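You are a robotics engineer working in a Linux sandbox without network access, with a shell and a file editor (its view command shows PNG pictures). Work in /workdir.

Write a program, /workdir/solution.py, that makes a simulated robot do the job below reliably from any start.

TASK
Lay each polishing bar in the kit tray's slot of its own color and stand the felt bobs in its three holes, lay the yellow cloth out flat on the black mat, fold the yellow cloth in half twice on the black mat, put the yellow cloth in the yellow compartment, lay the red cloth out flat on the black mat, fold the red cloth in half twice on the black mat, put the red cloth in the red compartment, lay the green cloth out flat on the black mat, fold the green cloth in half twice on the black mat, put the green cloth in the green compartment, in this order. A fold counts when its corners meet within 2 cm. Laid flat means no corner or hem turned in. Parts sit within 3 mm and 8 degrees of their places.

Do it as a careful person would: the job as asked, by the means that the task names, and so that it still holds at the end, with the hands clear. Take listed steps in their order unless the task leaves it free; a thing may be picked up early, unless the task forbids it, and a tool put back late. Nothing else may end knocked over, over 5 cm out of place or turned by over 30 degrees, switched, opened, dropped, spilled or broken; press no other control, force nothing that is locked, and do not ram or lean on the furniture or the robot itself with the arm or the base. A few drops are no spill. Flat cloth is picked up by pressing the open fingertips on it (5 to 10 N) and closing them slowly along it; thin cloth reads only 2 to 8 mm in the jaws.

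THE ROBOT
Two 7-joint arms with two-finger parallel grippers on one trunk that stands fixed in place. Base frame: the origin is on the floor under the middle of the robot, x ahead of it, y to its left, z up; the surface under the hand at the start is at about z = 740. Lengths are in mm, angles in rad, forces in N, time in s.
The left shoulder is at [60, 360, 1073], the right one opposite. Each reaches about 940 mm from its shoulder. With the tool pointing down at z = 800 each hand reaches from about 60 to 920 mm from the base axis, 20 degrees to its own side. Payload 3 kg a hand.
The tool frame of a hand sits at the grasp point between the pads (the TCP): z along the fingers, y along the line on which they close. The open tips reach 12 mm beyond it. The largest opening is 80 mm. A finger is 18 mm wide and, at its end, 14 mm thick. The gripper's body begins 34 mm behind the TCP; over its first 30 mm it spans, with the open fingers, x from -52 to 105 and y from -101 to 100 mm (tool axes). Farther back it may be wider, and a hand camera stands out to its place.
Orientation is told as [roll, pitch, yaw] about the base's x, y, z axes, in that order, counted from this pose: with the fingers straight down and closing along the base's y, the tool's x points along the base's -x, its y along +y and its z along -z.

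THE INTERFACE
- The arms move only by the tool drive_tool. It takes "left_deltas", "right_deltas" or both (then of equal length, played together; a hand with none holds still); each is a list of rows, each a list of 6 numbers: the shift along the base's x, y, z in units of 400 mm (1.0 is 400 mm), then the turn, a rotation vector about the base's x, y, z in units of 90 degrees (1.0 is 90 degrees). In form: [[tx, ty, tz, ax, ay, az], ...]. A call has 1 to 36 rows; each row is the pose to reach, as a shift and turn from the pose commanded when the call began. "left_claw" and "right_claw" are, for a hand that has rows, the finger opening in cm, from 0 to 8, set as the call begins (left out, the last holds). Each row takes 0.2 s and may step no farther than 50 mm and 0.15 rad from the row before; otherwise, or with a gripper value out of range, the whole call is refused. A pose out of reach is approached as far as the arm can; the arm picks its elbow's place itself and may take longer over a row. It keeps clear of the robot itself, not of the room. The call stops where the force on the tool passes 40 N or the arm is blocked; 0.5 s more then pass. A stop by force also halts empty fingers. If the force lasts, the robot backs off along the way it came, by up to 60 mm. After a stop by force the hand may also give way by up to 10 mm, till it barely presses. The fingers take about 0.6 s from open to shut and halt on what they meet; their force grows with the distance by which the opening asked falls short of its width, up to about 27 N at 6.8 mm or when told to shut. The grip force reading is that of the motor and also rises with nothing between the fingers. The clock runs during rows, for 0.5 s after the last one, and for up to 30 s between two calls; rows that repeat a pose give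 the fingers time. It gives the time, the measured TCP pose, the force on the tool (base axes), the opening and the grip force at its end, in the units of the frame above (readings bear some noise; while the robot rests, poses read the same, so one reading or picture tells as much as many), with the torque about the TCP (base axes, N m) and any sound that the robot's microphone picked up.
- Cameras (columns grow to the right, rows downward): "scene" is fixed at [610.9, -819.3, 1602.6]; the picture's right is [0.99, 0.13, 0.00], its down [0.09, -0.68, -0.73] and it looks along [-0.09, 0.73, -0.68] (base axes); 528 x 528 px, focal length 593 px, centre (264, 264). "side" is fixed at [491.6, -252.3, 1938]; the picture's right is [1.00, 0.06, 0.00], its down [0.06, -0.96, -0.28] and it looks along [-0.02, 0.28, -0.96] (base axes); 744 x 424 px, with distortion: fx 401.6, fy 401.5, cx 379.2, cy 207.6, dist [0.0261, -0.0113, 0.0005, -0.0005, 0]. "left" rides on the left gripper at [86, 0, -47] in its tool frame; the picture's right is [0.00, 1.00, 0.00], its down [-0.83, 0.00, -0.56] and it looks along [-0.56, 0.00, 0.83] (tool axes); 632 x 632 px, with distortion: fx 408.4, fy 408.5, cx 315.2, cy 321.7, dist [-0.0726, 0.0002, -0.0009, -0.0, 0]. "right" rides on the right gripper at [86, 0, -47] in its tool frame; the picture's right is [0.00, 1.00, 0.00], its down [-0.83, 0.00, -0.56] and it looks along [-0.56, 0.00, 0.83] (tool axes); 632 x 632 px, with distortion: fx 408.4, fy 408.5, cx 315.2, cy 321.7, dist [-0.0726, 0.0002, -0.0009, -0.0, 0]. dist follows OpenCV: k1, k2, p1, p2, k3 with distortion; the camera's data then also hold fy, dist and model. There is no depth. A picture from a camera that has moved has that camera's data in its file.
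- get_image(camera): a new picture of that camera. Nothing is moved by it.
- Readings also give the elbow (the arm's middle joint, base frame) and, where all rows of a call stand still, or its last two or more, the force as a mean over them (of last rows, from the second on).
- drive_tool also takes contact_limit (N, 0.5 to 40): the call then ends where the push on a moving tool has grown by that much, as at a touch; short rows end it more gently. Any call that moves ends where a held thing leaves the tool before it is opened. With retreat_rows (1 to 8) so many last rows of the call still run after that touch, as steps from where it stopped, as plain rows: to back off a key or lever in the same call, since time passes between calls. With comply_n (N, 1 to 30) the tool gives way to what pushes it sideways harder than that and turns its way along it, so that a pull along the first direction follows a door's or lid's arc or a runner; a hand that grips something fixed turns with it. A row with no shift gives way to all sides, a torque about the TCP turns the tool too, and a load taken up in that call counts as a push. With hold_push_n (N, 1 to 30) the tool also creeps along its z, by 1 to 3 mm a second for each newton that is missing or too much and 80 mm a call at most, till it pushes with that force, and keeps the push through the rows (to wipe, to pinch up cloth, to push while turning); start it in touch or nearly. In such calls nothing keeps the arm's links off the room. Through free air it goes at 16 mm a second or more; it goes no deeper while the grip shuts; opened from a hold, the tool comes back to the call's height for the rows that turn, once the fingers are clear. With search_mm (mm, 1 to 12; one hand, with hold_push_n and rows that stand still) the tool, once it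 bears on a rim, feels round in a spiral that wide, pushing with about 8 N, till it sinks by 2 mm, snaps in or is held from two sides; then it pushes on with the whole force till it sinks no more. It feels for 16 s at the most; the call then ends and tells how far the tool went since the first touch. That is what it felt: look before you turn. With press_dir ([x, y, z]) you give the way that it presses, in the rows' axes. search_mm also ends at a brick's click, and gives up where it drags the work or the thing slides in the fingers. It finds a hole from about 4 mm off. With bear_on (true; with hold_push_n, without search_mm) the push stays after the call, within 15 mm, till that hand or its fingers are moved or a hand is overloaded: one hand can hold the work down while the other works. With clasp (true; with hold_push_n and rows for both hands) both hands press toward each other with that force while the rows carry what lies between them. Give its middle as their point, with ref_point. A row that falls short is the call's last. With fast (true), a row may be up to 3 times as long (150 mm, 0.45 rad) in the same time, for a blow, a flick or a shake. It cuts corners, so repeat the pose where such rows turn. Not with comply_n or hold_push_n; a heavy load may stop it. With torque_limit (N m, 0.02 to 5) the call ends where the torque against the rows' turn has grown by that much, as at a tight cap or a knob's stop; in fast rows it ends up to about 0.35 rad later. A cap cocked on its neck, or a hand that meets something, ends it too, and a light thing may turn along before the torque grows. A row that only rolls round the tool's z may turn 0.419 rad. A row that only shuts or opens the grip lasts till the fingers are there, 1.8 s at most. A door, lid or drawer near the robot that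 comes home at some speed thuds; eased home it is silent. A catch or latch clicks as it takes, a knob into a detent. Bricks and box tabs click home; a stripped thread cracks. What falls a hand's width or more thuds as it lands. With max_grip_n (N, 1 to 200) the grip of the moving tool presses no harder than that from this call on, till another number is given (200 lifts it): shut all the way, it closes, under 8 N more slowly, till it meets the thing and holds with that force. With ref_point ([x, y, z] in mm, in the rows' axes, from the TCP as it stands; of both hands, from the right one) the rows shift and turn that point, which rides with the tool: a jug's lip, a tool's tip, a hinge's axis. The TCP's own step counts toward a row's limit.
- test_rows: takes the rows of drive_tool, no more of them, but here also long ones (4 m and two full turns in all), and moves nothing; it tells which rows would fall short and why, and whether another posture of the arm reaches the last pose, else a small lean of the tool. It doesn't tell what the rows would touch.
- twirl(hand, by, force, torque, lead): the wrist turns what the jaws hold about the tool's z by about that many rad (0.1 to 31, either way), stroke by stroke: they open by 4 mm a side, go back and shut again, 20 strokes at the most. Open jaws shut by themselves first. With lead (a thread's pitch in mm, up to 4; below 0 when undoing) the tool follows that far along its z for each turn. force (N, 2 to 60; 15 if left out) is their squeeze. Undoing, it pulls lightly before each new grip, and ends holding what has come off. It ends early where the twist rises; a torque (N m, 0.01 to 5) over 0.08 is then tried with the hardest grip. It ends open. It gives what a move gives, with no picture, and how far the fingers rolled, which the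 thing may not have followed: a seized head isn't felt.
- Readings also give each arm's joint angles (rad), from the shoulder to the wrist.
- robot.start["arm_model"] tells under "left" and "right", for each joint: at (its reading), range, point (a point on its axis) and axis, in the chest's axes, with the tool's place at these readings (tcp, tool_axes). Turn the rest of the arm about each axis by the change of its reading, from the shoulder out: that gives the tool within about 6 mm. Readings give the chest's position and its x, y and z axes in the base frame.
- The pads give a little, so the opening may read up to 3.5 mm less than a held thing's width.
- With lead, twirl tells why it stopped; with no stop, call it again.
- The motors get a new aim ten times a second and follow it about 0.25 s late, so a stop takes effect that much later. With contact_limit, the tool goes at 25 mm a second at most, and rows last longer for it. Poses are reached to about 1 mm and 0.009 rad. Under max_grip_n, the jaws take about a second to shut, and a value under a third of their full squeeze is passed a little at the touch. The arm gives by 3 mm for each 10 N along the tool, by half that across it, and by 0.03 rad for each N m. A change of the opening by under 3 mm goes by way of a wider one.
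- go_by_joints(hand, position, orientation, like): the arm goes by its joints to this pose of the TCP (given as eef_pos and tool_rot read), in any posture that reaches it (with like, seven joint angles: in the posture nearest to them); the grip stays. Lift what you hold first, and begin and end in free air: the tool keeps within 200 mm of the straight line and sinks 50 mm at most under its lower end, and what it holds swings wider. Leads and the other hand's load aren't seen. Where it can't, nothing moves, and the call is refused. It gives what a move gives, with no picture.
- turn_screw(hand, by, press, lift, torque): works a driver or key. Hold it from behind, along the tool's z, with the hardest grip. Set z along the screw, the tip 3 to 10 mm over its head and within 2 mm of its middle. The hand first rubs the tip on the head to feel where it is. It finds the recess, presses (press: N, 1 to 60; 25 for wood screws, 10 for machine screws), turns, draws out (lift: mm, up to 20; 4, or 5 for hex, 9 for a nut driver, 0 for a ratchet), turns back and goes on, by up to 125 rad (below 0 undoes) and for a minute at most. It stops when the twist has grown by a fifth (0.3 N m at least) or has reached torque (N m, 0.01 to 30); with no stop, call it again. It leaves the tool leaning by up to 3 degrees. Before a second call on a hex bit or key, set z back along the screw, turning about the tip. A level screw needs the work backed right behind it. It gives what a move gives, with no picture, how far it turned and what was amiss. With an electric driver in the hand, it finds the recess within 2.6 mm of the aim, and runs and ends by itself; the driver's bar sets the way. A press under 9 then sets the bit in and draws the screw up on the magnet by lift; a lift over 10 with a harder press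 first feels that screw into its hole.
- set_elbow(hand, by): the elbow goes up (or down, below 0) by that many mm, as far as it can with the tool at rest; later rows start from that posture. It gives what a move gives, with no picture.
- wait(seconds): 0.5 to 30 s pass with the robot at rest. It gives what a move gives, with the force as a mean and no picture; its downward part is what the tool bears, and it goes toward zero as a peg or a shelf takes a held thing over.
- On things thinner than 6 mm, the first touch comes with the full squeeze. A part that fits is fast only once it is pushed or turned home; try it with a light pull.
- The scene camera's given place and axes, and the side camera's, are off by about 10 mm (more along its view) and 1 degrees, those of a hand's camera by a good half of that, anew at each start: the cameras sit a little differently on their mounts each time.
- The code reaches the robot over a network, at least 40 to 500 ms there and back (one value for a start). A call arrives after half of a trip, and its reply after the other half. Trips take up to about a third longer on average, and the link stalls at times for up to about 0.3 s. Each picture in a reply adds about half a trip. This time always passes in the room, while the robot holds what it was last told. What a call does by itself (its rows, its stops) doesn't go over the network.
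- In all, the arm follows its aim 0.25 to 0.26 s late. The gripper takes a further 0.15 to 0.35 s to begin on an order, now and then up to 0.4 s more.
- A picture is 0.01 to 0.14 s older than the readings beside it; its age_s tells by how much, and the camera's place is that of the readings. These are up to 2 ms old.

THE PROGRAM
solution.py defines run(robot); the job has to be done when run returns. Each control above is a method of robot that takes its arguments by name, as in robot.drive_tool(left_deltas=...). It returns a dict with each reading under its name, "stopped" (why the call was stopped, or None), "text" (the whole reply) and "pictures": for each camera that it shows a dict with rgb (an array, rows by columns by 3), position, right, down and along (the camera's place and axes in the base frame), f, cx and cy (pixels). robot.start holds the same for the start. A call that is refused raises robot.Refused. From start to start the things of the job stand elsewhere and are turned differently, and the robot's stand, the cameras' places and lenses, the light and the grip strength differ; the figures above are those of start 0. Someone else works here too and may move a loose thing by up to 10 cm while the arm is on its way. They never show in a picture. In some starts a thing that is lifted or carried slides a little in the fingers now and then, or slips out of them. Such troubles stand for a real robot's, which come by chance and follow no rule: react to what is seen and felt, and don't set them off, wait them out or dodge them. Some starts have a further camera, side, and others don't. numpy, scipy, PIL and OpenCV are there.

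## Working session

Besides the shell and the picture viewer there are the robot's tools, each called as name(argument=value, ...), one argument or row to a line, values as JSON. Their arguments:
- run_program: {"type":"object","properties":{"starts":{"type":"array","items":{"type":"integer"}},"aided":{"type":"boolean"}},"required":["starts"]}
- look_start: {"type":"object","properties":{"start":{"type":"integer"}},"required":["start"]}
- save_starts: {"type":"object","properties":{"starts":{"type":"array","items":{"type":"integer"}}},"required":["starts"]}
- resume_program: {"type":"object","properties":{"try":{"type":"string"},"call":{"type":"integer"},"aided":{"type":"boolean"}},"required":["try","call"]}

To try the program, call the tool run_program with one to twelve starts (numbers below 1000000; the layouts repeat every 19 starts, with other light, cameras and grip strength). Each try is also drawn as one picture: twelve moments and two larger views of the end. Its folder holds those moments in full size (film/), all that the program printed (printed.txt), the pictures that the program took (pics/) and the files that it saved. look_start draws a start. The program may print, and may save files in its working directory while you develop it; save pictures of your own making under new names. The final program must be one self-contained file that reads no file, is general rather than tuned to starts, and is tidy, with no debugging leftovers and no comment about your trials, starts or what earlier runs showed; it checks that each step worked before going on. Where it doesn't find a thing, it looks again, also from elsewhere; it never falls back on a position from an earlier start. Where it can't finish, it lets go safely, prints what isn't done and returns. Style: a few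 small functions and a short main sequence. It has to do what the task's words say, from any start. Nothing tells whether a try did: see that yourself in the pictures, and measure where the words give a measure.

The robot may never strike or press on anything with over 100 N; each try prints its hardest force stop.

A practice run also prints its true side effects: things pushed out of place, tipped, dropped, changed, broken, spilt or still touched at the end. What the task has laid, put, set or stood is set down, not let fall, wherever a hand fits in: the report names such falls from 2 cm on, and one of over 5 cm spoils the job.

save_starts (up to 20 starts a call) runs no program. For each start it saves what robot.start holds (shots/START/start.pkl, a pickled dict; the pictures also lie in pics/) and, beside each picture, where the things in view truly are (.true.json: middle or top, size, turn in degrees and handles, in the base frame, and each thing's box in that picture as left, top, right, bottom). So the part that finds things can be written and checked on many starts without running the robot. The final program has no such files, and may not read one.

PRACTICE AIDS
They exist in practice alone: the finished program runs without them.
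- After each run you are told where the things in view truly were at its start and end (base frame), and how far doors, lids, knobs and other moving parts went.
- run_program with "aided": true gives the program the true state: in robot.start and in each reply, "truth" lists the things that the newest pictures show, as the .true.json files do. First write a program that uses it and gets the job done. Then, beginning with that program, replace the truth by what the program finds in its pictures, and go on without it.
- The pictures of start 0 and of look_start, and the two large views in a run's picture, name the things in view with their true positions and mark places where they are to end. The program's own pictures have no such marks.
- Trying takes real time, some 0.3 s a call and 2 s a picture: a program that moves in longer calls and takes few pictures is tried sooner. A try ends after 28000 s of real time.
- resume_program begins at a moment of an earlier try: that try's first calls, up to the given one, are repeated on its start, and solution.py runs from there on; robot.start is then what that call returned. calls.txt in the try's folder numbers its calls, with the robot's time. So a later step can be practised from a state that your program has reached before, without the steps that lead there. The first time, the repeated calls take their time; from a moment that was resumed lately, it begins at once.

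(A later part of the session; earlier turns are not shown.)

run_program(
  starts=[0,1,2,3,6,8,10,12,17,7,16,14],
  aided=true,
)

```text
start 0: the program ran to its end; ended at 1401 s after 787 calls; force stops 4, the hardest at 40 N; side effects: pk green is still touched; picture: runs/028_start0/film.png
truly, at the start (base frame, mm): felt bob middle [728.0, -94.0, 772.0], turned -62.0 degrees; felt bob middle [747.0, -129.0, 772.0], turned -62.0 degrees; felt bob middle [766.0, -165.0, 772.0], turned -62.0 degrees; white polishing bar middle [732.0, 62.0, 752.0], turned -96.0 degrees; brown polishing bar middle [690.0, 1.0, 752.0], turned -97.0 degrees; blue polishing bar middle [714.0, 140.0, 752.0], turned -94.0 degrees; yellow cloth middle [430.0, 384.0, 755.0]; black mat top [480.0, 130.0, 743.0], turned -90.0 degrees; yellow compartment top [427.0, -122.0, 746.0], turned -90.0 degrees; red cloth middle [602.0, 380.0, 753.0]; red compartment top [427.0, -288.0, 746.0], turned -90.0 degrees; green cloth middle [716.0, 236.0, 755.0]; green compartment top [593.0, -288.0, 746.0], turned -90.0 degrees; cream impeller middle [385.0, -550.0, 746.0], turned -76.0 degrees; hose tail middle [560.0, -545.0, 776.0], turned -90.0 degrees; cream impeller middle [467.0, -550.0, 746.0], turned -68.0 degrees
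truly, at the end (base frame, mm): felt bob middle [728.0, -94.0, 772.0], turned -62.0 degrees; felt bob middle [747.0, -129.0, 772.0], turned -62.0 degrees; felt bob middle [766.0, -165.0, 772.0], turned -62.0 degrees; white polishing bar middle [732.0, 62.0, 752.0], turned -96.0 degrees; brown polishing bar middle [736.0, -9.0, 752.0], turned -109.0 degrees; blue polishing bar middle [714.0, 140.0, 752.0], turned -94.0 degrees; yellow cloth middle [440.0, -127.0, 753.0]; black mat top [480.0, 130.0, 743.0], turned -90.0 degrees; yellow compartment top [427.0, -122.0, 746.0], turned -90.0 degrees; red cloth middle [424.0, -289.0, 751.0]; red compartment top [427.0, -288.0, 746.0], turned -90.0 degrees; green cloth middle [496.0, 144.0, 747.0]; green compartment top [593.0, -288.0, 746.0], turned -90.0 degrees; polishing kit tray middle [510.0, -205.0, 757.0], turned -90.0 degrees; narrow drilled block middle [747.0, -129.0, 751.0], turned -62.0 degrees
the yellow cloth: the cloth does not lie flat
the yellow cloth: done
the red cloth: done

start 1: the program ran to its end; ended at 1400 s after 722 calls; force stops 2, the hardest at 40 N; side effects: none; picture: runs/028_start1/film.png
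truly, at the start (base frame, mm): felt bob middle [761.0, -102.0, 772.0], turned -120.0 degrees; felt bob middle [741.0, -137.0, 772.0], turned -120.0 degrees; felt bob middle [721.0, -172.0, 772.0], turned -120.0 degrees; white polishing bar middle [714.0, 56.0, 752.0], turned -87.0 degrees; brown polishing bar middle [690.0, -2.0, 752.0], turned -92.0 degrees; blue polishing bar middle [722.0, 137.0, 752.0], turned -81.0 degrees; yellow cloth middle [430.0, 384.0, 755.0]; black mat top [480.0, 130.0, 743.0], turned -90.0 degrees; yellow compartment top [427.0, -122.0, 746.0], turned -90.0 degrees; red cloth middle [602.0, 380.0, 753.0]; red compartment top [427.0, -288.0, 746.0], turned -90.0 degrees; green cloth middle [716.0, 236.0, 755.0]; green compartment top [593.0, -288.0, 746.0], turned -90.0 degrees; narrow drilled block middle [741.0, -137.0, 751.0], turned -120.0 degrees; polishing kit tray middle [510.0, -205.0, 757.0], turned -90.0 degrees; red poppet middle [560.0, -489.0, 765.0], turned -90.0 degrees
truly, at the end (base frame, mm): felt bob middle [761.0, -102.0, 772.0], turned -120.0 degrees; felt bob middle [741.0, -137.0, 772.0], turned -120.0 degrees; felt bob middle [721.0, -172.0, 772.0], turned -120.0 degrees; white polishing bar middle [738.0, 61.0, 752.0], turned -81.0 degrees; brown polishing bar middle [692.0, -3.0, 752.0], turned -92.0 degrees; blue polishing bar middle [722.0, 137.0, 752.0], turned -81.0 degrees; yellow cloth middle [426.0, -122.0, 750.0]; black mat top [480.0, 130.0, 743.0], turned -90.0 degrees; yellow compartment top [427.0, -122.0, 746.0], turned -90.0 degrees; red cloth middle [602.0, 380.0, 753.0]; red compartment top [427.0, -288.0, 746.0], turned -90.0 degrees; green cloth middle [478.0, 127.0, 745.0]; green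 compartment top [593.0, -288.0, 746.0], turned -90.0 degrees; polishing kit tray middle [510.0, -205.0, 757.0], turned -90.0 degrees; narrow drilled block middle [741.0, -137.0, 751.0], turned -120.0 degrees
the yellow cloth: the second fold is not neat
the yellow cloth: the corners are 24 mm apart
the yellow cloth: done

start 2: the program ran to its end; ended at 1328 s after 722 calls; force stops 6, the hardest at 40 N; side effects: none; picture: runs/028_start2/film.png
truly, at the start (base frame, mm): felt bob middle [797.0, 0.0, 772.0], turned -66.0 degrees; felt bob middle [813.0, -37.0, 772.0], turned -66.0 degrees; felt bob middle [830.0, -73.0, 772.0], turned -66.0 degrees; white polishing bar middle [690.0, 58.0, 752.0], turned -87.0 degrees; brown polishing bar middle [701.0, 0.0, 752.0], turned -83.0 degrees; blue polishing bar middle [736.0, 131.0, 752.0], turned -77.0 degrees; yellow cloth middle [430.0, 384.0, 755.0]; black mat top [480.0, 130.0, 743.0], turned -90.0 degrees; yellow compartment top [427.0, -122.0, 746.0], turned -90.0 degrees; red cloth middle [602.0, 380.0, 753.0]; red compartment top [427.0, -288.0, 746.0], turned -90.0 degrees; green cloth middle [716.0, 236.0, 755.0]; green compartment top [593.0, -288.0, 746.0], turned -90.0 degrees; cream impeller middle [385.0, -550.0, 746.0], turned -76.0 degrees; hose tail middle [560.0, -545.0, 776.0], turned -90.0 degrees; cream impeller middle [467.0, -550.0, 746.0], turned -68.0 degrees
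truly, at the end (base frame, mm): felt bob middle [797.0, 0.0, 772.0], turned -66.0 degrees; felt bob middle [813.0, -37.0, 772.0], turned -66.0 degrees; felt bob middle [830.0, -73.0, 772.0], turned -66.0 degrees; white polishing bar middle [730.0, 68.0, 752.0], turned -77.0 degrees; brown polishing bar middle [701.0, 0.0, 752.0], turned -83.0 degrees; blue polishing bar middle [736.0, 131.0, 752.0], turned -77.0 degrees; yellow cloth middle [414.0, 387.0, 753.0]; black mat top [480.0, 130.0, 743.0], turned -90.0 degrees; yellow compartment top [427.0, -122.0, 746.0], turned -90.0 degrees; red cloth middle [465.0, 125.0, 744.0]; red compartment top [427.0, -288.0, 746.0], turned -90.0 degrees; green cloth middle [717.0, 237.0, 755.0]; green compartment top [593.0, -288.0, 746.0], turned -90.0 degrees; red poppet middle [560.0, -489.0, 765.0], turned -90.0 degrees; hose tail middle [560.0, -545.0, 776.0], turned -90.0 degrees; cream impeller middle [467.0, -550.0, 746.0], turned -68.0 degrees
the red cloth: the corners are 18 mm apart
the red cloth: the fingers missed the lower layer
the red cloth: the cloth does not lie flat
the red cloth: the cloth does not lie flat
the red cloth: the cloth does not lie flat

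start 3: the program ran to its end; ended at 1222 s after 633 calls; force stops 3, the hardest at 40 N; side effects: none; picture: runs/028_start3/film.png
truly, at the start (base frame, mm): felt bob middle [727.0, -130.0, 772.0], turned -59.0 degrees; felt bob middle [748.0, -164.0, 772.0], turned -59.0 degrees; felt bob middle [768.0, -198.0, 772.0], turned -59.0 degrees; white polishing bar middle [680.0, 59.0, 752.0], turned -82.0 degrees; brown polishing bar middle [712.0, 5.0, 752.0], turned -87.0 degrees; blue polishing bar middle [692.0, 132.0, 752.0], turned -108.0 degrees; yellow cloth middle [430.0, 384.0, 755.0]; black mat top [480.0, 130.0, 743.0], turned -90.0 degrees; yellow compartment top [427.0, -122.0, 746.0], turned -90.0 degrees; red cloth middle [602.0, 380.0, 753.0]; red compartment top [427.0, -288.0, 746.0], turned -90.0 degrees; green cloth middle [716.0, 236.0, 755.0]; green compartment top [593.0, -288.0, 746.0], turned -90.0 degrees; polishing kit tray middle [510.0, -205.0, 757.0], turned -90.0 degrees; narrow drilled block middle [748.0, -164.0, 751.0], turned -59.0 degrees; red poppet middle [560.0, -489.0, 765.0], turned -90.0 degrees
truly, at the end (base frame, mm): felt bob middle [727.0, -130.0, 772.0], turned -59.0 degrees; felt bob middle [748.0, -164.0, 772.0], turned -59.0 degrees; felt bob middle [768.0, -198.0, 772.0], turned -59.0 degrees; white polishing bar middle [694.0, 64.0, 752.0], turned -81.0 degrees; brown polishing bar middle [719.0, 4.0, 752.0], turned -87.0 degrees; blue polishing bar middle [692.0, 132.0, 752.0], turned -108.0 degrees; yellow cloth middle [427.0, -127.0, 751.0]; black mat top [480.0, 130.0, 743.0], turned -90.0 degrees; yellow compartment top [427.0, -122.0, 746.0], turned -90.0 degrees; red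 cloth middle [602.0, 380.0, 753.0]; red compartment top [427.0, -288.0, 746.0], turned -90.0 degrees; green cloth middle [716.0, 238.0, 755.0]; green compartment top [593.0, -288.0, 746.0], turned -90.0 degrees; polishing kit tray middle [510.0, -205.0, 757.0], turned -90.0 degrees; red poppet middle [560.0, -489.0, 765.0], turned -90.0 degrees; narrow drilled block middle [748.0, -164.0, 751.0], turned -59.0 degrees
the yellow cloth: the second fold is not neat
the yellow cloth: the cloth does not lie flat
the yellow cloth: the cloth does not lie flat
the yellow cloth: done

start 6: the program ran to its end; ended at 1323 s after 649 calls; force stops 3, the hardest at 40 N; side effects: none; picture: runs/028_start6/film.png
truly, at the start (base frame, mm): felt bob middle [798.0, -35.0, 772.0], turned -102.0 degrees; felt bob middle [790.0, -74.0, 772.0], turned -102.0 degrees; felt bob middle [782.0, -113.0, 772.0], turned -102.0 degrees; white polishing bar middle [684.0, 70.0, 752.0], turned -95.0 degrees; brown polishing bar middle [678.0, 6.0, 752.0], turned -93.0 degrees; blue polishing bar middle [697.0, 130.0, 752.0], turned -88.0 degrees; yellow cloth middle [429.0, 384.0, 755.0]; black mat top [480.0, 130.0, 743.0], turned -90.0 degrees; yellow compartment top [427.0, -122.0, 746.0], turned -90.0 degrees; red cloth middle [602.0, 380.0, 753.0]; red compartment top [427.0, -288.0, 746.0], turned -90.0 degrees; green cloth middle [716.0, 237.0, 755.0]; green compartment top [593.0, -288.0, 746.0], turned -90.0 degrees; polishing kit tray middle [510.0, -205.0, 757.0], turned -90.0 degrees; narrow drilled block middle [790.0, -74.0, 751.0], turned -102.0 degrees
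truly, at the end (base frame, mm): felt bob middle [798.0, -35.0, 772.0], turned -102.0 degrees; felt bob middle [790.0, -74.0, 772.0], turned -102.0 degrees; felt bob middle [782.0, -113.0, 772.0], turned -102.0 degrees; white polishing bar middle [684.0, 70.0, 752.0], turned -95.0 degrees; brown polishing bar middle [740.0, 4.0, 752.0], turned -102.0 degrees; blue polishing bar middle [697.0, 130.0, 752.0], turned -88.0 degrees; yellow cloth middle [492.0, 156.0, 750.0]; black mat top [480.0, 130.0, 743.0], turned -90.0 degrees; yellow compartment top [427.0, -122.0, 746.0], turned -90.0 degrees; red cloth middle [602.0, 380.0, 753.0]; red compartment top [427.0, -288.0, 746.0], turned -90.0 degrees; green cloth middle [716.0, 238.0, 755.0]; green compartment top [593.0, -288.0, 746.0], turned -90.0 degrees; red poppet middle [560.0, -489.0, 765.0], turned -90.0 degrees; hose tail middle [560.0, -545.0, 776.0], turned -90.0 degrees; cream impeller middle [467.0, -550.0, 746.0], turned -68.0 degrees
the yellow cloth: the cloth does not lie flat
the yellow cloth: the second fold is not neat
the yellow cloth: the corners are 20 mm apart
the yellow cloth: the second fold is not neat

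start 8: the program ran to its end; ended at 1218 s after 608 calls; force stops 2, the hardest at 40 N; side effects: none; picture: runs/028_start8/film.png
truly, at the start (base frame, mm): felt bob middle [761.0, -61.0, 772.0], turned -96.0 degrees; felt bob middle [757.0, -101.0, 772.0], turned -96.0 degrees; felt bob middle [753.0, -141.0, 772.0], turned -96.0 degrees; white polishing bar middle [721.0, 51.0, 752.0], turned -81.0 degrees; brown polishing bar middle [690.0, -2.0, 752.0], turned -92.0 degrees; blue polishing bar middle [709.0, 144.0, 752.0], turned -91.0 degrees; yellow cloth middle [430.0, 384.0, 755.0]; black mat top [480.0, 130.0, 743.0], turned -90.0 degrees; yellow compartment top [427.0, -122.0, 746.0], turned -90.0 degrees; red cloth middle [602.0, 380.0, 753.0]; red compartment top [427.0, -288.0, 746.0], turned -90.0 degrees; green cloth middle [716.0, 236.0, 755.0]; green compartment top [593.0, -288.0, 746.0], turned -90.0 degrees; polishing kit tray middle [510.0, -205.0, 757.0], turned -90.0 degrees; narrow drilled block middle [757.0, -101.0, 751.0], turned -96.0 degrees
truly, at the end (base frame, mm): felt bob middle [761.0, -61.0, 772.0], turned -96.0 degrees; felt bob middle [757.0, -101.0, 772.0], turned -96.0 degrees; felt bob middle [753.0, -141.0, 772.0], turned -96.0 degrees; white polishing bar middle [739.0, 54.0, 752.0], turned -79.0 degrees; brown polishing bar middle [690.0, -2.0, 752.0], turned -92.0 degrees; blue polishing bar middle [709.0, 144.0, 752.0], turned -91.0 degrees; yellow cloth middle [401.0, 387.0, 753.0]; black mat top [480.0, 130.0, 743.0], turned -90.0 degrees; yellow compartment top [427.0, -122.0, 746.0], turned -90.0 degrees; red cloth middle [466.0, 145.0, 750.0]; red compartment top [427.0,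 -288.0, 746.0], turned -90.0 degrees; green cloth middle [716.0, 238.0, 755.0]; green compartment top [593.0, -288.0, 746.0], turned -90.0 degrees; red poppet middle [560.0, -489.0, 765.0], turned -90.0 degrees; hose tail middle [560.0, -545.0, 776.0], turned -90.0 degrees; cream impeller middle [467.0, -550.0, 746.0], turned -68.0 degrees
the red cloth: the second fold is not neat
the red cloth: the second fold is not neat
the red cloth: the second fold is not neat

start 10: the program ran to its end; ended at 1186 s after 669 calls; force stops 1, the hardest at 40 N; side effects: none; picture: runs/028_start10/film.png
truly, at the start (base frame, mm): felt bob middle [737.0, -75.0, 772.0], turned -103.0 degrees; felt bob middle [729.0, -114.0, 772.0], turned -103.0 degrees; felt bob middle [720.0, -153.0, 772.0], turned -103.0 degrees; white polishing bar middle [720.0, 54.0, 752.0], turned -89.0 degrees; brown polishing bar middle [700.0, 5.0, 752.0], turned -93.0 degrees; blue polishing bar middle [698.0, 123.0, 752.0], turned -72.0 degrees; yellow cloth middle [429.0, 384.0, 755.0]; black mat top [480.0, 130.0, 743.0], turned -90.0 degrees; yellow compartment top [427.0, -122.0, 746.0], turned -90.0 degrees; red cloth middle [602.0, 380.0, 753.0]; red compartment top [427.0, -288.0, 746.0], turned -90.0 degrees; green cloth middle [716.0, 237.0, 755.0]; green compartment top [593.0, -288.0, 746.0], turned -90.0 degrees; polishing kit tray middle [510.0, -205.0, 757.0], turned -90.0 degrees; narrow drilled block middle [729.0, -114.0, 751.0], turned -103.0 degrees
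truly, at the end (base frame, mm): felt bob middle [737.0, -75.0, 772.0], turned -103.0 degrees; felt bob middle [729.0, -114.0, 772.0], turned -103.0 degrees; felt bob middle [720.0, -153.0, 772.0], turned -103.0 degrees; white polishing bar middle [739.0, 56.0, 752.0], turned -86.0 degrees; brown polishing bar middle [737.0, -3.0, 752.0], turned -104.0 degrees; blue polishing bar middle [698.0, 123.0, 752.0], turned -72.0 degrees; yellow cloth middle [564.0, 127.0, 747.0]; black mat top [480.0, 130.0, 743.0], turned -90.0 degrees; yellow compartment top [427.0, -122.0, 746.0], turned -90.0 degrees; red cloth middle [602.0, 380.0, 753.0]; red compartment top [427.0, -288.0, 746.0], turned -90.0 degrees; green cloth middle [716.0, 238.0, 755.0]; green compartment top [593.0, -288.0, 746.0], turned -90.0 degrees; red poppet middle [560.0, -489.0, 765.0], turned -90.0 degrees; hose tail middle [560.0, -545.0, 776.0], turned -90.0 degrees; cream impeller middle [467.0, -550.0, 746.0], turned -68.0 degrees
the yellow cloth: the second fold is not neat
the yellow cloth: the corners are 19 mm apart
the yellow cloth: the cloth does not lie flat
the yellow cloth: the cloth does not lie flat
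the yellow cloth: the cloth does not lie flat

start 12: the program ran to its end; ended at 1284 s after 647 calls; force stops 4, the hardest at 40 N; side effects: none; picture: runs/028_start12/film.png
truly, at the start (base frame, mm): felt bob middle [799.0, -73.0, 772.0], turned -102.0 degrees; felt bob middle [790.0, -112.0, 772.0], turned -102.0 degrees; felt bob middle [782.0, -151.0, 772.0], turned -102.0 degrees; white polishing bar middle [727.0, 52.0, 752.0], turned -78.0 degrees; brown polishing bar middle [706.0, -3.0, 752.0], turned -92.0 degrees; blue polishing bar middle [695.0, 126.0, 752.0], turned -87.0 degrees; yellow cloth middle [429.0, 384.0, 755.0]; black mat top [480.0, 130.0, 743.0], turned -90.0 degrees; yellow compartment top [427.0, -122.0, 746.0], turned -90.0 degrees; red cloth middle [602.0, 380.0, 753.0]; red compartment top [427.0, -288.0, 746.0], turned -90.0 degrees; green cloth middle [716.0, 237.0, 755.0]; green compartment top [593.0, -288.0, 746.0], turned -90.0 degrees; polishing kit tray middle [510.0, -205.0, 757.0], turned -90.0 degrees; narrow drilled block middle [790.0, -112.0, 751.0], turned -102.0 degrees
truly, at the end (base frame, mm): felt bob middle [799.0, -73.0, 772.0], turned -102.0 degrees; felt bob middle [790.0, -112.0, 772.0], turned -102.0 degrees; felt bob middle [782.0, -151.0, 772.0], turned -102.0 degrees; white polishing bar middle [739.0, 53.0, 752.0], turned -79.0 degrees; brown polishing bar middle [706.0, -3.0, 752.0], turned -92.0 degrees; blue polishing bar middle [695.0, 126.0, 752.0], turned -87.0 degrees; yellow cloth middle [428.0, -128.0, 751.0]; black mat top [480.0, 130.0, 743.0], turned -90.0 degrees; yellow compartment top [427.0, -122.0, 746.0], turned -90.0 degrees; red cloth middle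 [425.0, -288.0, 751.0]; red compartment top [427.0, -288.0, 746.0], turned -90.0 degrees; green cloth middle [716.0, 238.0, 755.0]; green compartment top [593.0, -288.0, 746.0], turned -90.0 degrees; polishing kit tray middle [510.0, -205.0, 757.0], turned -90.0 degrees; red poppet middle [560.0, -489.0, 765.0], turned -90.0 degrees; cream impeller middle [385.0, -550.0, 746.0], turned -76.0 degrees
the yellow cloth: the cloth does not lie flat
the yellow cloth: done
the red cloth: the corners are 26 mm apart
the red cloth: done

start 17: the program ran to its end; ended at 1402 s after 734 calls; force stops 0; side effects: pk green is still touched; picture: runs/028_start17/film.png
truly, at the start (base frame, mm): felt bob middle [811.0, -42.0, 772.0], turned -106.0 degrees; felt bob middle [800.0, -81.0, 772.0], turned -106.0 degrees; felt bob middle [789.0, -119.0, 772.0], turned -106.0 degrees; white polishing bar middle [784.0, 114.0, 752.0], turned -91.0 degrees; brown polishing bar middle [789.0, 52.0, 752.0], turned -88.0 degrees; blue polishing bar middle [764.0, 173.0, 752.0], turned -109.0 degrees; yellow cloth middle [480.0, 434.0, 755.0]; black mat top [530.0, 180.0, 743.0], turned -90.0 degrees; yellow compartment top [477.0, -72.0, 746.0], turned -90.0 degrees; red cloth middle [652.0, 430.0, 753.0]; red compartment top [477.0, -238.0, 746.0], turned -90.0 degrees; green cloth middle [766.0, 286.0, 755.0]; green compartment top [643.0, -238.0, 746.0], turned -90.0 degrees; cream impeller middle [435.0, -585.0, 746.0], turned -90.0 degrees; cream impeller middle [435.0, -500.0, 746.0], turned -76.0 degrees; cream impeller middle [517.0, -585.0, 746.0], turned -99.0 degrees
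truly, at the end (base frame, mm): felt bob middle [811.0, -42.0, 772.0], turned -106.0 degrees; felt bob middle [800.0, -81.0, 772.0], turned -106.0 degrees; felt bob middle [789.0, -119.0, 772.0], turned -106.0 degrees; white polishing bar middle [784.0, 114.0, 752.0], turned -91.0 degrees; brown polishing bar middle [789.0, 52.0, 752.0], turned -88.0 degrees; blue polishing bar middle [764.0, 173.0, 752.0], turned -109.0 degrees; yellow cloth middle [476.0, -79.0, 750.0]; black mat top [530.0, 180.0, 743.0], turned -90.0 degrees; yellow compartment top [477.0, -72.0, 746.0], turned -90.0 degrees; red cloth middle [478.0, -245.0, 751.0]; red compartment top [477.0, -238.0, 746.0], turned -90.0 degrees; green cloth middle [548.0, 194.0, 748.0]; green compartment top [643.0, -238.0, 746.0], turned -90.0 degrees; polishing kit tray middle [560.0, -155.0, 757.0], turned -90.0 degrees; narrow drilled block middle [800.0, -81.0, 751.0], turned -106.0 degrees
the red cloth: the cloth does not lie neatly in its compartment
the red cloth: done
the yellow cloth: done

start 7: the program ran to its end; ended at 1401 s after 694 calls; force stops 0; side effects: none; picture: runs/028_start7/film.png
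truly, at the start (base frame, mm): felt bob middle [746.0, -133.0, 772.0], turned -85.0 degrees; felt bob middle [749.0, -173.0, 772.0], turned -85.0 degrees; felt bob middle [753.0, -212.0, 772.0], turned -85.0 degrees; white polishing bar middle [707.0, 57.0, 752.0], turned -77.0 degrees; brown polishing bar middle [690.0, -2.0, 752.0], turned -92.0 degrees; blue polishing bar middle [738.0, 131.0, 752.0], turned -76.0 degrees; yellow cloth middle [430.0, 384.0, 755.0]; black mat top [480.0, 130.0, 743.0], turned -90.0 degrees; yellow compartment top [427.0, -122.0, 746.0], turned -90.0 degrees; red cloth middle [602.0, 380.0, 753.0]; red compartment top [427.0, -288.0, 746.0], turned -90.0 degrees; green cloth middle [716.0, 236.0, 755.0]; green compartment top [593.0, -288.0, 746.0], turned -90.0 degrees; narrow drilled block middle [749.0, -173.0, 751.0], turned -85.0 degrees; polishing kit tray middle [510.0, -205.0, 757.0], turned -90.0 degrees
truly, at the end (base frame, mm): felt bob middle [660.0, -172.0, 780.0], turned -46.0 degrees; felt bob middle [660.0, -120.0, 780.0], turned -46.0 degrees; felt bob middle [660.0, -68.0, 780.0], turned -82.0 degrees; white polishing bar middle [598.0, -68.0, 775.0], turned -90.0 degrees; brown polishing bar middle [596.0, -120.0, 775.0], turned -91.0 degrees; blue polishing bar middle [596.0, -171.0, 775.0], turned -90.0 degrees; yellow cloth middle [428.0, -119.0, 750.0]; black mat top [480.0, 130.0, 743.0], turned -90.0 degrees; yellow compartment top [431.0, -118.0, 746.0], turned -91.0 degrees; red cloth middle [427.0, -287.0, 751.0]; red compartment top [430.0, -284.0, 746.0], turned -91.0 degrees; green cloth middle [717.0, 237.0, 755.0]; green compartment top [596.0, -285.0, 746.0], turned -91.0 degrees; polishing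 kit tray middle [513.0, -201.0, 757.0], turned -91.0 degrees; red poppet middle [560.0, -489.0, 765.0], turned -90.0 degrees; small drilled block middle [560.0, -515.0, 751.0], turned -90.0 degrees
laying the brown bar: done
laying the white bar: done
laying the blue bar: done
standing bob 1: done
standing bob 2: done
standing bob 3: done
packing the yellow cloth: the cloth does not lie flat
packing the yellow cloth: the cloth does not lie flat
packing the yellow cloth: done

start 16: the program ran to its end; ended at 1271 s after 688 calls; force stops 6, the hardest at 40 N; side effects: none; picture: runs/028_start16/film.png
truly, at the start (base frame, mm): felt bob middle [784.0, -5.0, 772.0], turned -86.0 degrees; felt bob middle [786.0, -45.0, 772.0], turned -86.0 degrees; felt bob middle [789.0, -85.0, 772.0], turned -86.0 degrees; white polishing bar middle [729.0, 58.0, 752.0], turned -76.0 degrees; brown polishing bar middle [686.0, 1.0, 752.0], turned -91.0 degrees; blue polishing bar middle [695.0, 145.0, 752.0], turned -90.0 degrees; yellow cloth middle [430.0, 384.0, 755.0]; black mat top [480.0, 130.0, 743.0], turned -90.0 degrees; yellow compartment top [427.0, -122.0, 746.0], turned -90.0 degrees; red cloth middle [602.0, 380.0, 753.0]; red compartment top [427.0, -288.0, 746.0], turned -90.0 degrees; green cloth middle [716.0, 236.0, 755.0]; green compartment top [593.0, -288.0, 746.0], turned -90.0 degrees; cream impeller middle [385.0, -550.0, 746.0], turned -76.0 degrees; cream impeller middle [467.0, -550.0, 746.0], turned -68.0 degrees; cream impeller middle [385.0, -635.0, 746.0], turned -90.0 degrees
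truly, at the end (base frame, mm): felt bob middle [657.0, -172.0, 780.0], turned -50.0 degrees; felt bob middle [658.0, -120.0, 780.0], turned -48.0 degrees; felt bob middle [659.0, -68.0, 780.0], turned -86.0 degrees; white polishing bar middle [596.0, -67.0, 775.0], turned -91.0 degrees; brown polishing bar middle [596.0, -120.0, 775.0], turned -91.0 degrees; blue polishing bar middle [594.0, -170.0, 775.0], turned -91.0 degrees; yellow cloth middle [426.0, -118.0, 751.0]; black mat top [480.0, 130.0, 743.0], turned -90.0 degrees; yellow compartment top [429.0, -116.0, 746.0], turned -91.0 degrees; red cloth middle [602.0, 380.0, 753.0]; red compartment top [426.0, -282.0, 746.0], turned -91.0 degrees; green cloth middle [716.0, 237.0, 755.0]; green compartment top [592.0, -285.0, 746.0], turned -91.0 degrees; polishing kit tray middle [511.0, -201.0, 757.0], turned -91.0 degrees; red poppet middle [560.0, -489.0, 765.0], turned -90.0 degrees; cream impeller middle [385.0, -550.0, 746.0], turned -76.0 degrees
laying the brown bar: done
laying the white bar: done
laying the blue bar: done
standing bob 1: done
standing bob 2: done
standing bob 3: done
packing the yellow cloth: the cloth does not lie flat
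packing the yellow cloth: the corners are 21 mm apart
packing the yellow cloth: done

start 14: the program ran to its end; ended at 1326 s after 654 calls; force stops 2, the hardest at 40 N; side effects: none; picture: runs/028_start14/film.png
truly, at the start (base frame, mm): felt bob middle [775.0, -22.0, 772.0], turned -89.0 degrees; felt bob middle [776.0, -62.0, 772.0], turned -89.0 degrees; felt bob middle [777.0, -102.0, 772.0], turned -89.0 degrees; white polishing bar middle [723.0, 61.0, 752.0], turned -80.0 degrees; brown polishing bar middle [677.0, 1.0, 752.0], turned -95.0 degrees; blue polishing bar middle [728.0, 134.0, 752.0], turned -92.0 degrees; yellow cloth middle [430.0, 384.0, 755.0]; black mat top [480.0, 130.0, 743.0], turned -90.0 degrees; yellow compartment top [427.0, -122.0, 746.0], turned -90.0 degrees; red cloth middle [602.0, 380.0, 753.0]; red compartment top [427.0, -288.0, 746.0], turned -90.0 degrees; green cloth middle [716.0, 236.0, 755.0]; green compartment top [593.0, -288.0, 746.0], turned -90.0 degrees; cream impeller middle [385.0, -550.0, 746.0], turned -76.0 degrees; cream impeller middle [467.0, -550.0, 746.0], turned -68.0 degrees; cream impeller middle [385.0, -635.0, 746.0], turned -90.0 degrees
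truly, at the end (base frame, mm): felt bob middle [657.0, -174.0, 780.0], turned -50.0 degrees; felt bob middle [657.0, -123.0, 780.0], turned -50.0 degrees; felt bob middle [657.0, -71.0, 780.0], turned -89.0 degrees; white polishing bar middle [594.0, -70.0, 775.0], turned -90.0 degrees; brown polishing bar middle [594.0, -123.0, 775.0], turned -90.0 degrees; blue polishing bar middle [594.0, -174.0, 775.0], turned -89.0 degrees; yellow cloth middle [423.0, -122.0, 751.0]; black mat top [480.0, 130.0, 743.0], turned -90.0 degrees; yellow compartment top [428.0, -122.0, 746.0], turned -90.0 degrees; red cloth middle [602.0, 380.0, 753.0]; red compartment top [427.0, -288.0, 746.0], turned -90.0 degrees; green cloth middle [717.0, 237.0, 755.0]; green compartment top [593.0, -288.0, 746.0], turned -90.0 degrees; polishing kit tray middle [511.0, -205.0, 757.0], turned -90.0 degrees; red poppet middle [560.0, -489.0, 765.0], turned -90.0 degrees; cream impeller middle [385.0, -550.0, 746.0], turned -76.0 degrees
laying the brown bar: done
laying the white bar: done
laying the blue bar: done
standing bob 1: done
standing bob 2: done
standing bob 3: done
packing the yellow cloth: the upper layer does not give way
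packing the yellow cloth: the first fold is not neat
packing the yellow cloth: done
```

```bash
cd /workdir && python3 tmp/s2.py 028 0 1 2 3 6 8 10 12 17 7 16 14
```

```text
0 
  t39 V yellow,17,2.00,5.50,5 L274 T18:.54 O19:.83 A20:.82 d21:1[24,14,12,9]Q[242,243,244,240]s8 A22:.83 d23:1[25,14,10,10]Q[242,245,245,243]s9 !the cloth does not lie flat
  t272 V yellow,13,2.60,5.50,3 L292 T31:.53 O32:.73 A33:.88 d34:1[12,12,10,19]Q[246,244,244,243]s10 A35:.83 d36:1[7,12,10,12]Q[244,247,245,241]s5 FLAT!
       F37:.51Q[125,248,119,247]s7 B38:0 B39:12 B40:13 U41:0.00 F42:.25 P126x124b0 G6 CL45:2.80 ?46:.24 P127x124b0 G11 CL48:3.10 ?49:.22 P127x121b0 G13 CL51:3.30 H3.40 ST52:[15.2,-2.9,0.0] P127x126b4 G16 DONE yellow True
  t711 V red,17,2.60,4,3 L209 L228 L176 L168 T70:.25 L239 L282 T80:.50 O81:.83 A82:.85 d83:1[10,10,9,9]Q[244,247,246,244]s2 FLAT!
       F84:.52Q[120,248,126,252]s6 B85:0 B86:15 U87:0.00 F88:.27 P130x129b0 G12 CL91:5.90 H5.90 ST92:[-2.9,-0.4,0.0] P126x120b0 G8 DONE red True ST94:[15.7,-2.6,0.0] P127x126b4 G16
  t1136 V green,13,2.00,5.50,5 L281 T103:.52 O104:.98 A105:.91 d106:1[12,17,10,10]Q[245,242,247,246]s5 FLAT!
       F107:.52Q[123,248,123,248]s4 B108:0 B109:19 U110:0.00 F111:.27 P129x128b0 G7
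1 
  t42 V yellow,13,2.60,5.50,3 L283 T18:.46 O19:.78 A20:.81 d21:1[13,12,13,10]Q[241,242,245,242]s4 FLAT!
       F22:.51Q[122,243,122,249]s4 B23:0 B24:12 B25:13 U26:0.00 F27:.28 P137x131b3 G9 CL30:2.50 ?31:.26 P134x132b8 !the second fold is not neat
  t357 V yellow,17,2.60,4,3 L276 T39:.57 O40:.76 A41:.83 d42:1[12,11,10,11]Q[242,241,243,245]s6 FLAT!
       F43:.51Q[121,244,120,249]s4 B44:0 B45:16 U46:0.00 F47:.26 P128x127b1 G9 CL50:3.00 ?51:.25 P131x124b2 G15 CL53:2.80 ?54:.23 P122x119b0 G24 !the corners are 24 mm apart
  t691 V yellow,13,2.00,5.50,5 L214 L224 L231 L282 T72:.51 O73:.83 A74:.81 d75:.99[17,13,10,9]Q[242,238,241,244]s4 A76:.82 d77:1[12,13,11,10]Q[242,241,243,243]s3 FLAT!
       F78:.51Q[120,243,122,248]s6 B79:0 B80:17 U81:0.00 F82:.26 P129x127b0 G6 CL85:7.90 CL85:6.30 H6.30 ST86:[-0.1,2.7,0.0] P140x122b0 G4 DONE yellow True
  t1133 V green,17,2.60,5.50,5 L279 T95:.59 O96:.78 A97:.84 d98:1[13,12,12,12]Q[246,243,230,247]s13 A99:.84 d100:1[16,13,13,10]Q[246,247,243,244]s7 FLAT!
       F101:.52Q[127,254,118,247]s11 B102:0
2 
  t39 V red,17,2.60,4,3 L249 L297 T21:.57 O22:.81 A23:.84 d24:1[10,14,10,11]Q[241,245,247,246]s5 FLAT!
       F25:.52Q[123,248,123,249]s4 B26:0 B27:14 U28:0.00 F29:.27 P129x128b1 G0 CL32:3.10 ?33:.26 P135x127b1 G15 CL35:2.90 ?36:.25 P136x129b3 G18 !the corners are 18 mm apart
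  t383 V red,13,2.00,5.50,5 L287 T45:.49 O46:.81 A47:.86 d48:1[10,12,10,14]Q[243,244,243,243]s5 FLAT!
       F49:.52Q[122,248,125,250]s7 B50:0 B51:7 B52:14 U53:1.00 !the fingers missed the lower layer
  t640 V red,17,2.60,5.50,5 L296 T61:.54 O62:.83 A63:.84 d64:1[10,10,16,19]Q[247,245,245,245]s12 A65:.85 d66:1[10,9,14,16]Q[241,246,247,246]s13 !the cloth does not lie flat
  t865 V red,13,2.60,4,3 L273 T74:.54 O75:.89 A76:.89 d77:1[17,16,12,10]Q[246,245,246,245]s8 A78:.88 d79:1[26,16,12,10]Q[242,246,246,246]s9 !the cloth does not lie flat
  t1093 V red,17,2.00,5.50,3 L287 T87:.43 O88:.82 A89:.83 d90:1[9,10,9,22]Q[244,239,242,250]s14 A91:.81 d92:1[12,11,10,25]Q[248,245,241,245]s11 !the cloth does not lie flat
3 
  t43 V yellow,13,2.00,5.50,5 L273 T18:.49 O19:.76 A20:.79 d21:.98[14,10,9,10]Q[239,233,244,245]s4 A22:.81 d23:.99[12,10,9,9]Q[241,239,243,243]s5 FLAT!
       F24:.51Q[122,246,123,246]s5 B25:0 B26:13 U27:0.00 F28:.26 P129x127b0 G8 CL31:2.80 ?32:.25 P129x128b1 G10 CL34:2.70 ?35:.25 P128x123b5 !the second fold is not neat
  t433 V yellow,17,2.60,5.50,5 L277 T43:.56 O44:.76 A45:.81 d46:1[20,9,10,10]Q[238,239,244,245]s8 A47:.82 d48:1[22,9,10,10]Q[242,241,243,246]s10 !the cloth does not lie flat
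  t657 V yellow,13,2.60,4,3 L284 T56:.52 O57:.81 A58:.89 d59:1[14,9,11,19]Q[243,245,241,243]s9 A60:.82 d61:1[12,9,11,19]Q[246,246,243,240]s11 !the cloth does not lie flat
  t915 V yellow,17,2.00,5.50,3 L271 T69:.57 O70:.79 A71:.80 d72:1[13,9,11,9]Q[242,244,243,241]s3 FLAT!
       F73:.51Q[120,245,123,247]s3 B74:0 B75:13 U76:0.00 F77:.25 P126x125b0 G5 CL80:7.70 CL80:5.40 H5.30 ST81:[-0.1,-2.1,0.0] P125x118b0 G3 DONE yellow True
6 
  t44 V yellow,17,2.00,5.50,3 L255 L274 T21:.50 O22:.71 A23:.79 d24:1[20,10,9,9]Q[242,241,245,242]s10 A25:.82 d26:1[28,9,9,12]Q[240,242,245,245]s12 !the cloth does not lie flat
  t309 V yellow,13,2.60,5.50,5 L290 T34:.47 O35:.85 A36:.80 d37:1[10,12,10,12]Q[244,247,241,237]s6 FLAT!
       F38:.51Q[123,251,120,244]s13 B39:5 B40:15 U41:0.00 F42:.28 P139x134b17 !the second fold is not neat
  t590 V yellow,17,2.60,4,5 L303 T50:.48 O51:.76 A52:.81 d53:.99[10,11,9,10]Q[244,243,242,238]s5 FLAT!
       F54:.51Q[122,242,123,247]s5 B55:0 B56:15 U57:0.00 F58:.26 P127x125b0 G0 CL61:2.70 ?62:.24 P131x126b3 G19 !the corners are 20 mm apart
  t927 V yellow,13,2.00,5.50,3 L287 T71:.45 O72:.76 A73:.81 d74:.98[12,11,13,13]Q[235,240,247,240]s15 A75:.82 d76:1[14,9,12,14]Q[238,245,249,238]s8 FLAT!
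       F77:.51Q[123,252,121,248]s9 B78:0 B79:11 B80:15 U81:0.00 F82:.27 P130x128b3 G10 CL85:8.40 CL85:2.80 ?86:.26 P129x128b7 !the second fold is not neat
8 
  t47 V red,17,2.60,4,5 L317 T18:.57 O19:.98 A20:.78 d21:.99[8,12,9,13]Q[242,228,249,245]s6 A22:.85 d23:1[10,9,10,12]Q[246,247,248,245]s5 FLAT!
       F24:.53Q[123,249,123,251]s5 B25:0 B26:16 U27:0.00 F28:.27 P131x130b0 G12 CL31:3.30 ?32:.26 P128x127b0 G6 CL34:3.00 ?35:.24 P135x128b11 !the second fold is not neat
  t476 V red,13,2.00,5.50,3 L283 T43:.50 O44:.81 A45:.91 d46:1[14,12,10,13]Q[244,248,247,244]s4 FLAT!
       F47:.52Q[123,248,122,252]s6 B48:0 B49:14 U50:0.00 F51:.26 P132x127b1 G7 CL54:4.70 ?55:.24 P134x126b0 G4 CL57:3.00 ?58:.25 P135x131b9 !the second fold is not neat
  t831 V red,17,2.60,5.50,3 L287 T66:.57 O67:.81 A68:.83 d69:1[10,15,10,10]Q[242,243,246,247]s4 FLAT!
       F70:.52Q[123,246,123,252]s3 B71:0 B72:12 B73:13 U74:0.00 F75:.27 P132x128b2 G4 CL78:3.60 ?79:.26 P132x129b4 G2 CL81:4.50 ?82:.25 P134x128b5 !the second fold is not neat
10 
  t39 V yellow,17,2.60,5.50,3 L236 L318 T24:.70 O25:.76 A26:.83 d27:.99[13,10,11,12]Q[240,242,242,240]s6 FLAT!
       F28:.51Q[121,245,123,249]s9 B29:0 B30:10 B31:12 B32:12 B33:13 U34:0.00 F35:.28 P137x130b7 !the second fold is not neat
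  t362 V yellow,13,2.60,4,5 L236 L226 L278 T49:.57 O50:.77 A51:.80 d52:.98[14,12,10,10]Q[239,237,242,241]s4 FLAT!
       F53:.51Q[122,243,122,248]s4 B54:0 B55:12 B56:14 U57:0.00 F58:.26 P128x126b1 G11 CL61:2.90 ?62:.26 P130x129b2 G16 CL64:4.40 ?65:.23 P127x122b1 G19 !the corners are 19 mm apart
  t734 V yellow,17,2.00,5.50,5 L225 L272 T77:.42 O78:.53 !the cloth does not lie flat
  t872 V yellow,13,2.60,5.50,3 L268 T86:.42 O87:.44 !the cloth does not lie flat
  t993 V yellow,17,2.60,4,3 L290 T95:.48 O96:.95 A97:.81 d98:.86[12,14,10,11]Q[205,240,213,244]s7 A99:.70 !the cloth does not lie flat
12 
  t43 V yellow,17,2.00,5.50,5 L282 T18:.51 O19:.69 A20:.68 A21:.60 !the cloth does not lie flat
  t254 V yellow,13,2.60,5.50,3 L286 T29:.53 O30:.79 A31:.87 d32:1[12,10,10,11]Q[245,243,242,243]s7 FLAT!
       F33:.51Q[124,242,120,247]s5 B34:0 B35:14 U36:0.00 F37:.26 P126x126b1 G0 CL40:2.40 ?41:.23 P128x126b2 G6 CL43:8.20 CL43:5.20 H5.20 ST44:[1.3,-5.0,0.0] P130x124b2 G16 DONE yellow True
  t608 V red,17,2.60,4,3 L260 T53:.63 O54:.68 A55:.85 d56:1[14,10,13,12]Q[246,245,247,246]s5 FLAT!
       F57:.52Q[123,250,123,251]s5 B58:0 B59:15 U60:0.00 F61:.27 P131x128b1 G10 CL64:2.70 ?65:.25 P133x128b4 G26 !the corners are 26 mm apart
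  t946 V red,13,2.00,5.50,5 L293 T74:.58 O75:.79 A76:.84 d77:1[9,10,12,13]Q[247,247,244,244]s6 FLAT!
       F78:.52Q[122,251,122,249]s7 B79:0 B80:19 U81:0.00 F82:.26 P127x126b3 G15 CL85:7.30 H7.00 ST86:[-2.1,-0.2,0.0] P124x118b0 G13 DONE red True ST88:[2.2,-5.4,0.0] P131x125b3 G16
17 
  t42 V red,13,2.60,4,3 L327 T18:.54 O19:.84 A20:.83 d21:1[9,13,9,12]Q[244,245,248,245]s5 FLAT!
       F22:.52Q[122,250,122,251]s4 B23:0 B24:14 U25:0.00 F26:.27 P130x128b1 G11 CL29:3.40 ?30:.25 P129x126b2 G7 CL32:3.70 ?33:.26 P131x127b2 G6 CL35:3.60 H3.60 ST36:[11.0,-6.3,0.0] P136x132b12 !the cloth does not lie neatly in its compa
  t421 V red,17,2.00,5.50,3 L322 T55:.69 O56:.84 A57:.83 d58:1[13,14,10,10]Q[242,242,246,246]s5 FLAT!
       F59:.52Q[121,255,123,245]s8 B60:4 B61:12 B62:14 U63:0.00 F64:.27 P131x128b0 G13 CL67:6.30 H5.80 ST68:[0.7,-9.1,0.0] P133x121b0 G14 DONE red True
  t798 V yellow,13,2.60,5.50,5 L284 T80:.49 O81:.81 A82:.83 d83:1[10,10,10,10]Q[242,243,244,242]s4 FLAT!
       F84:.51Q[122,244,122,248]s4 B85:0 B86:15 U87:0.00 F88:.26 P129x127b0 G8 CL91:7.60 CL91:5.90 H5.90 ST92:[1.3,-8.7,0.0] P137x121b7 G9 DONE yellow True ST94:[0.3,-10.0,0.0] P133x121b0 G13
  t1131 V green,17,2.60,4,5 L290 T106:.51 O107:.87 A108:.84 d109:1[10,13,9,13]Q[245,245,244,246]s4 FLAT!
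       F110:.52Q[123,249,124,249]s13 B111:0 B112:14 U113:0.00
7 
  t331 V yellow,13,2.60,5.50,5 L293 T47:.49 O48:.85 A49:.84 d50:.99[24,12,10,14]Q[242,244,240,239]s10 A51:.82 d52:.98[30,11,9,10]Q[238,246,241,236]s12 !the cloth does not lie flat
  t576 V yellow,17,2.60,4,5 L292 T60:.59 O61:.46 !the cloth does not lie flat
  t709 V yellow,13,2.00,5.50,3 L280 T69:.40 L286 T76:.50 O77:.82 A78:.84 d79:1[12,12,10,9]Q[241,242,242,245]s4 FLAT!
       F80:.51Q[121,244,121,247]s3 B81:0 B82:15 U83:0.00 F84:.26 P126x125b0 G7 CL87:6.10 H5.80 ST88:[-1.4,-0.6,0.0] P126x119b1 G5 DONE yellow True
  t1090 V red,17,2.60,5.50,3 L296 T97:.49 O98:.82 A99:.84 d100:1[10,11,9,10]Q[246,246,247,242]s2 FLAT!
       F101:.52Q[123,248,123,248]s4 B102:0 B103:15 U104:0.00 F105:.27 P130x130b2 G9 CL108:6.30 H6.30
16 
  t284 V yellow,17,2.60,5.50,5 L276 T47:.49 O48:.81 A49:.83 d50:1[22,9,12,11]Q[241,240,244,245]s8 A51:.83 d52:.99[25,9,10,9]Q[240,245,240,241]s8 !the cloth does not lie flat
  t508 V yellow,13,2.60,4,3 L287 T60:.40 L280 T67:.44 O68:.56 A69:.78 d70:.97[12,11,11,14]Q[242,245,240,227]s14 A71:.86 d72:1[9,10,10,10]Q[244,243,243,242]s4 FLAT!
       F73:.51Q[121,245,121,247]s5 B74:0 B75:14 U76:0.00 F77:.27 P130x126b0 G12 CL80:3.10 ?81:.24 P130x128b0 G20 !the corners are 21 mm apart
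  t910 V yellow,17,2.00,5.50,3 L296 T90:.49 O91:.84 A92:.83 d93:.99[10,10,11,16]Q[247,239,235,244]s10 A94:.82 d95:1[12,10,10,14]Q[244,244,243,241]s6 FLAT!
       F96:.51Q[123,248,118,248]s5 B97:0 B98:15 U99:0.00 F100:.26 P127x126b1 G0 CL103:7.60 CL103:5.50 H5.50 ST104:[-1.8,0.8,0.0] P125x119b0 G5 DONE yellow True
14 
  t281 V yellow,17,2.60,4,3 L185 L206 L292 T53:.62 O54:.80 A55:.80 d56:.98[15,12,11,12]Q[240,239,244,239]s5 FLAT!
       F57:.51Q[121,248,122,254]s8 B58:4 B59:10 B60:11 B61:11 B62:11 !the upper layer does not give way
  t616 V yellow,13,2.00,5.50,5 L272 T70:.49 O71:.72 A72:.84 d73:1[11,27,10,10]Q[244,238,244,246]s8 A74:.86 d75:1[12,16,10,12]Q[245,242,242,245]s7 FLAT!
       F76:.53Q[127,259,122,251]s18 !the first fold is not neat
  t915 V yellow,17,2.60,5.50,5 L279 T84:.50 O85:.65 A86:.86 d87:.99[18,10,10,13]Q[241,241,244,239]s9 A88:.83 d89:1[12,10,12,11]Q[245,241,244,245]s5 FLAT!
       F90:.52Q[121,246,123,251]s4 B91:0 B92:14 U93:0.00 F94:.26 P129x128b0 G0 CL97:7.30 H7.40 ST98:[-5.3,0.3,0.0] P129x119b0 G15 DONE yellow True
```

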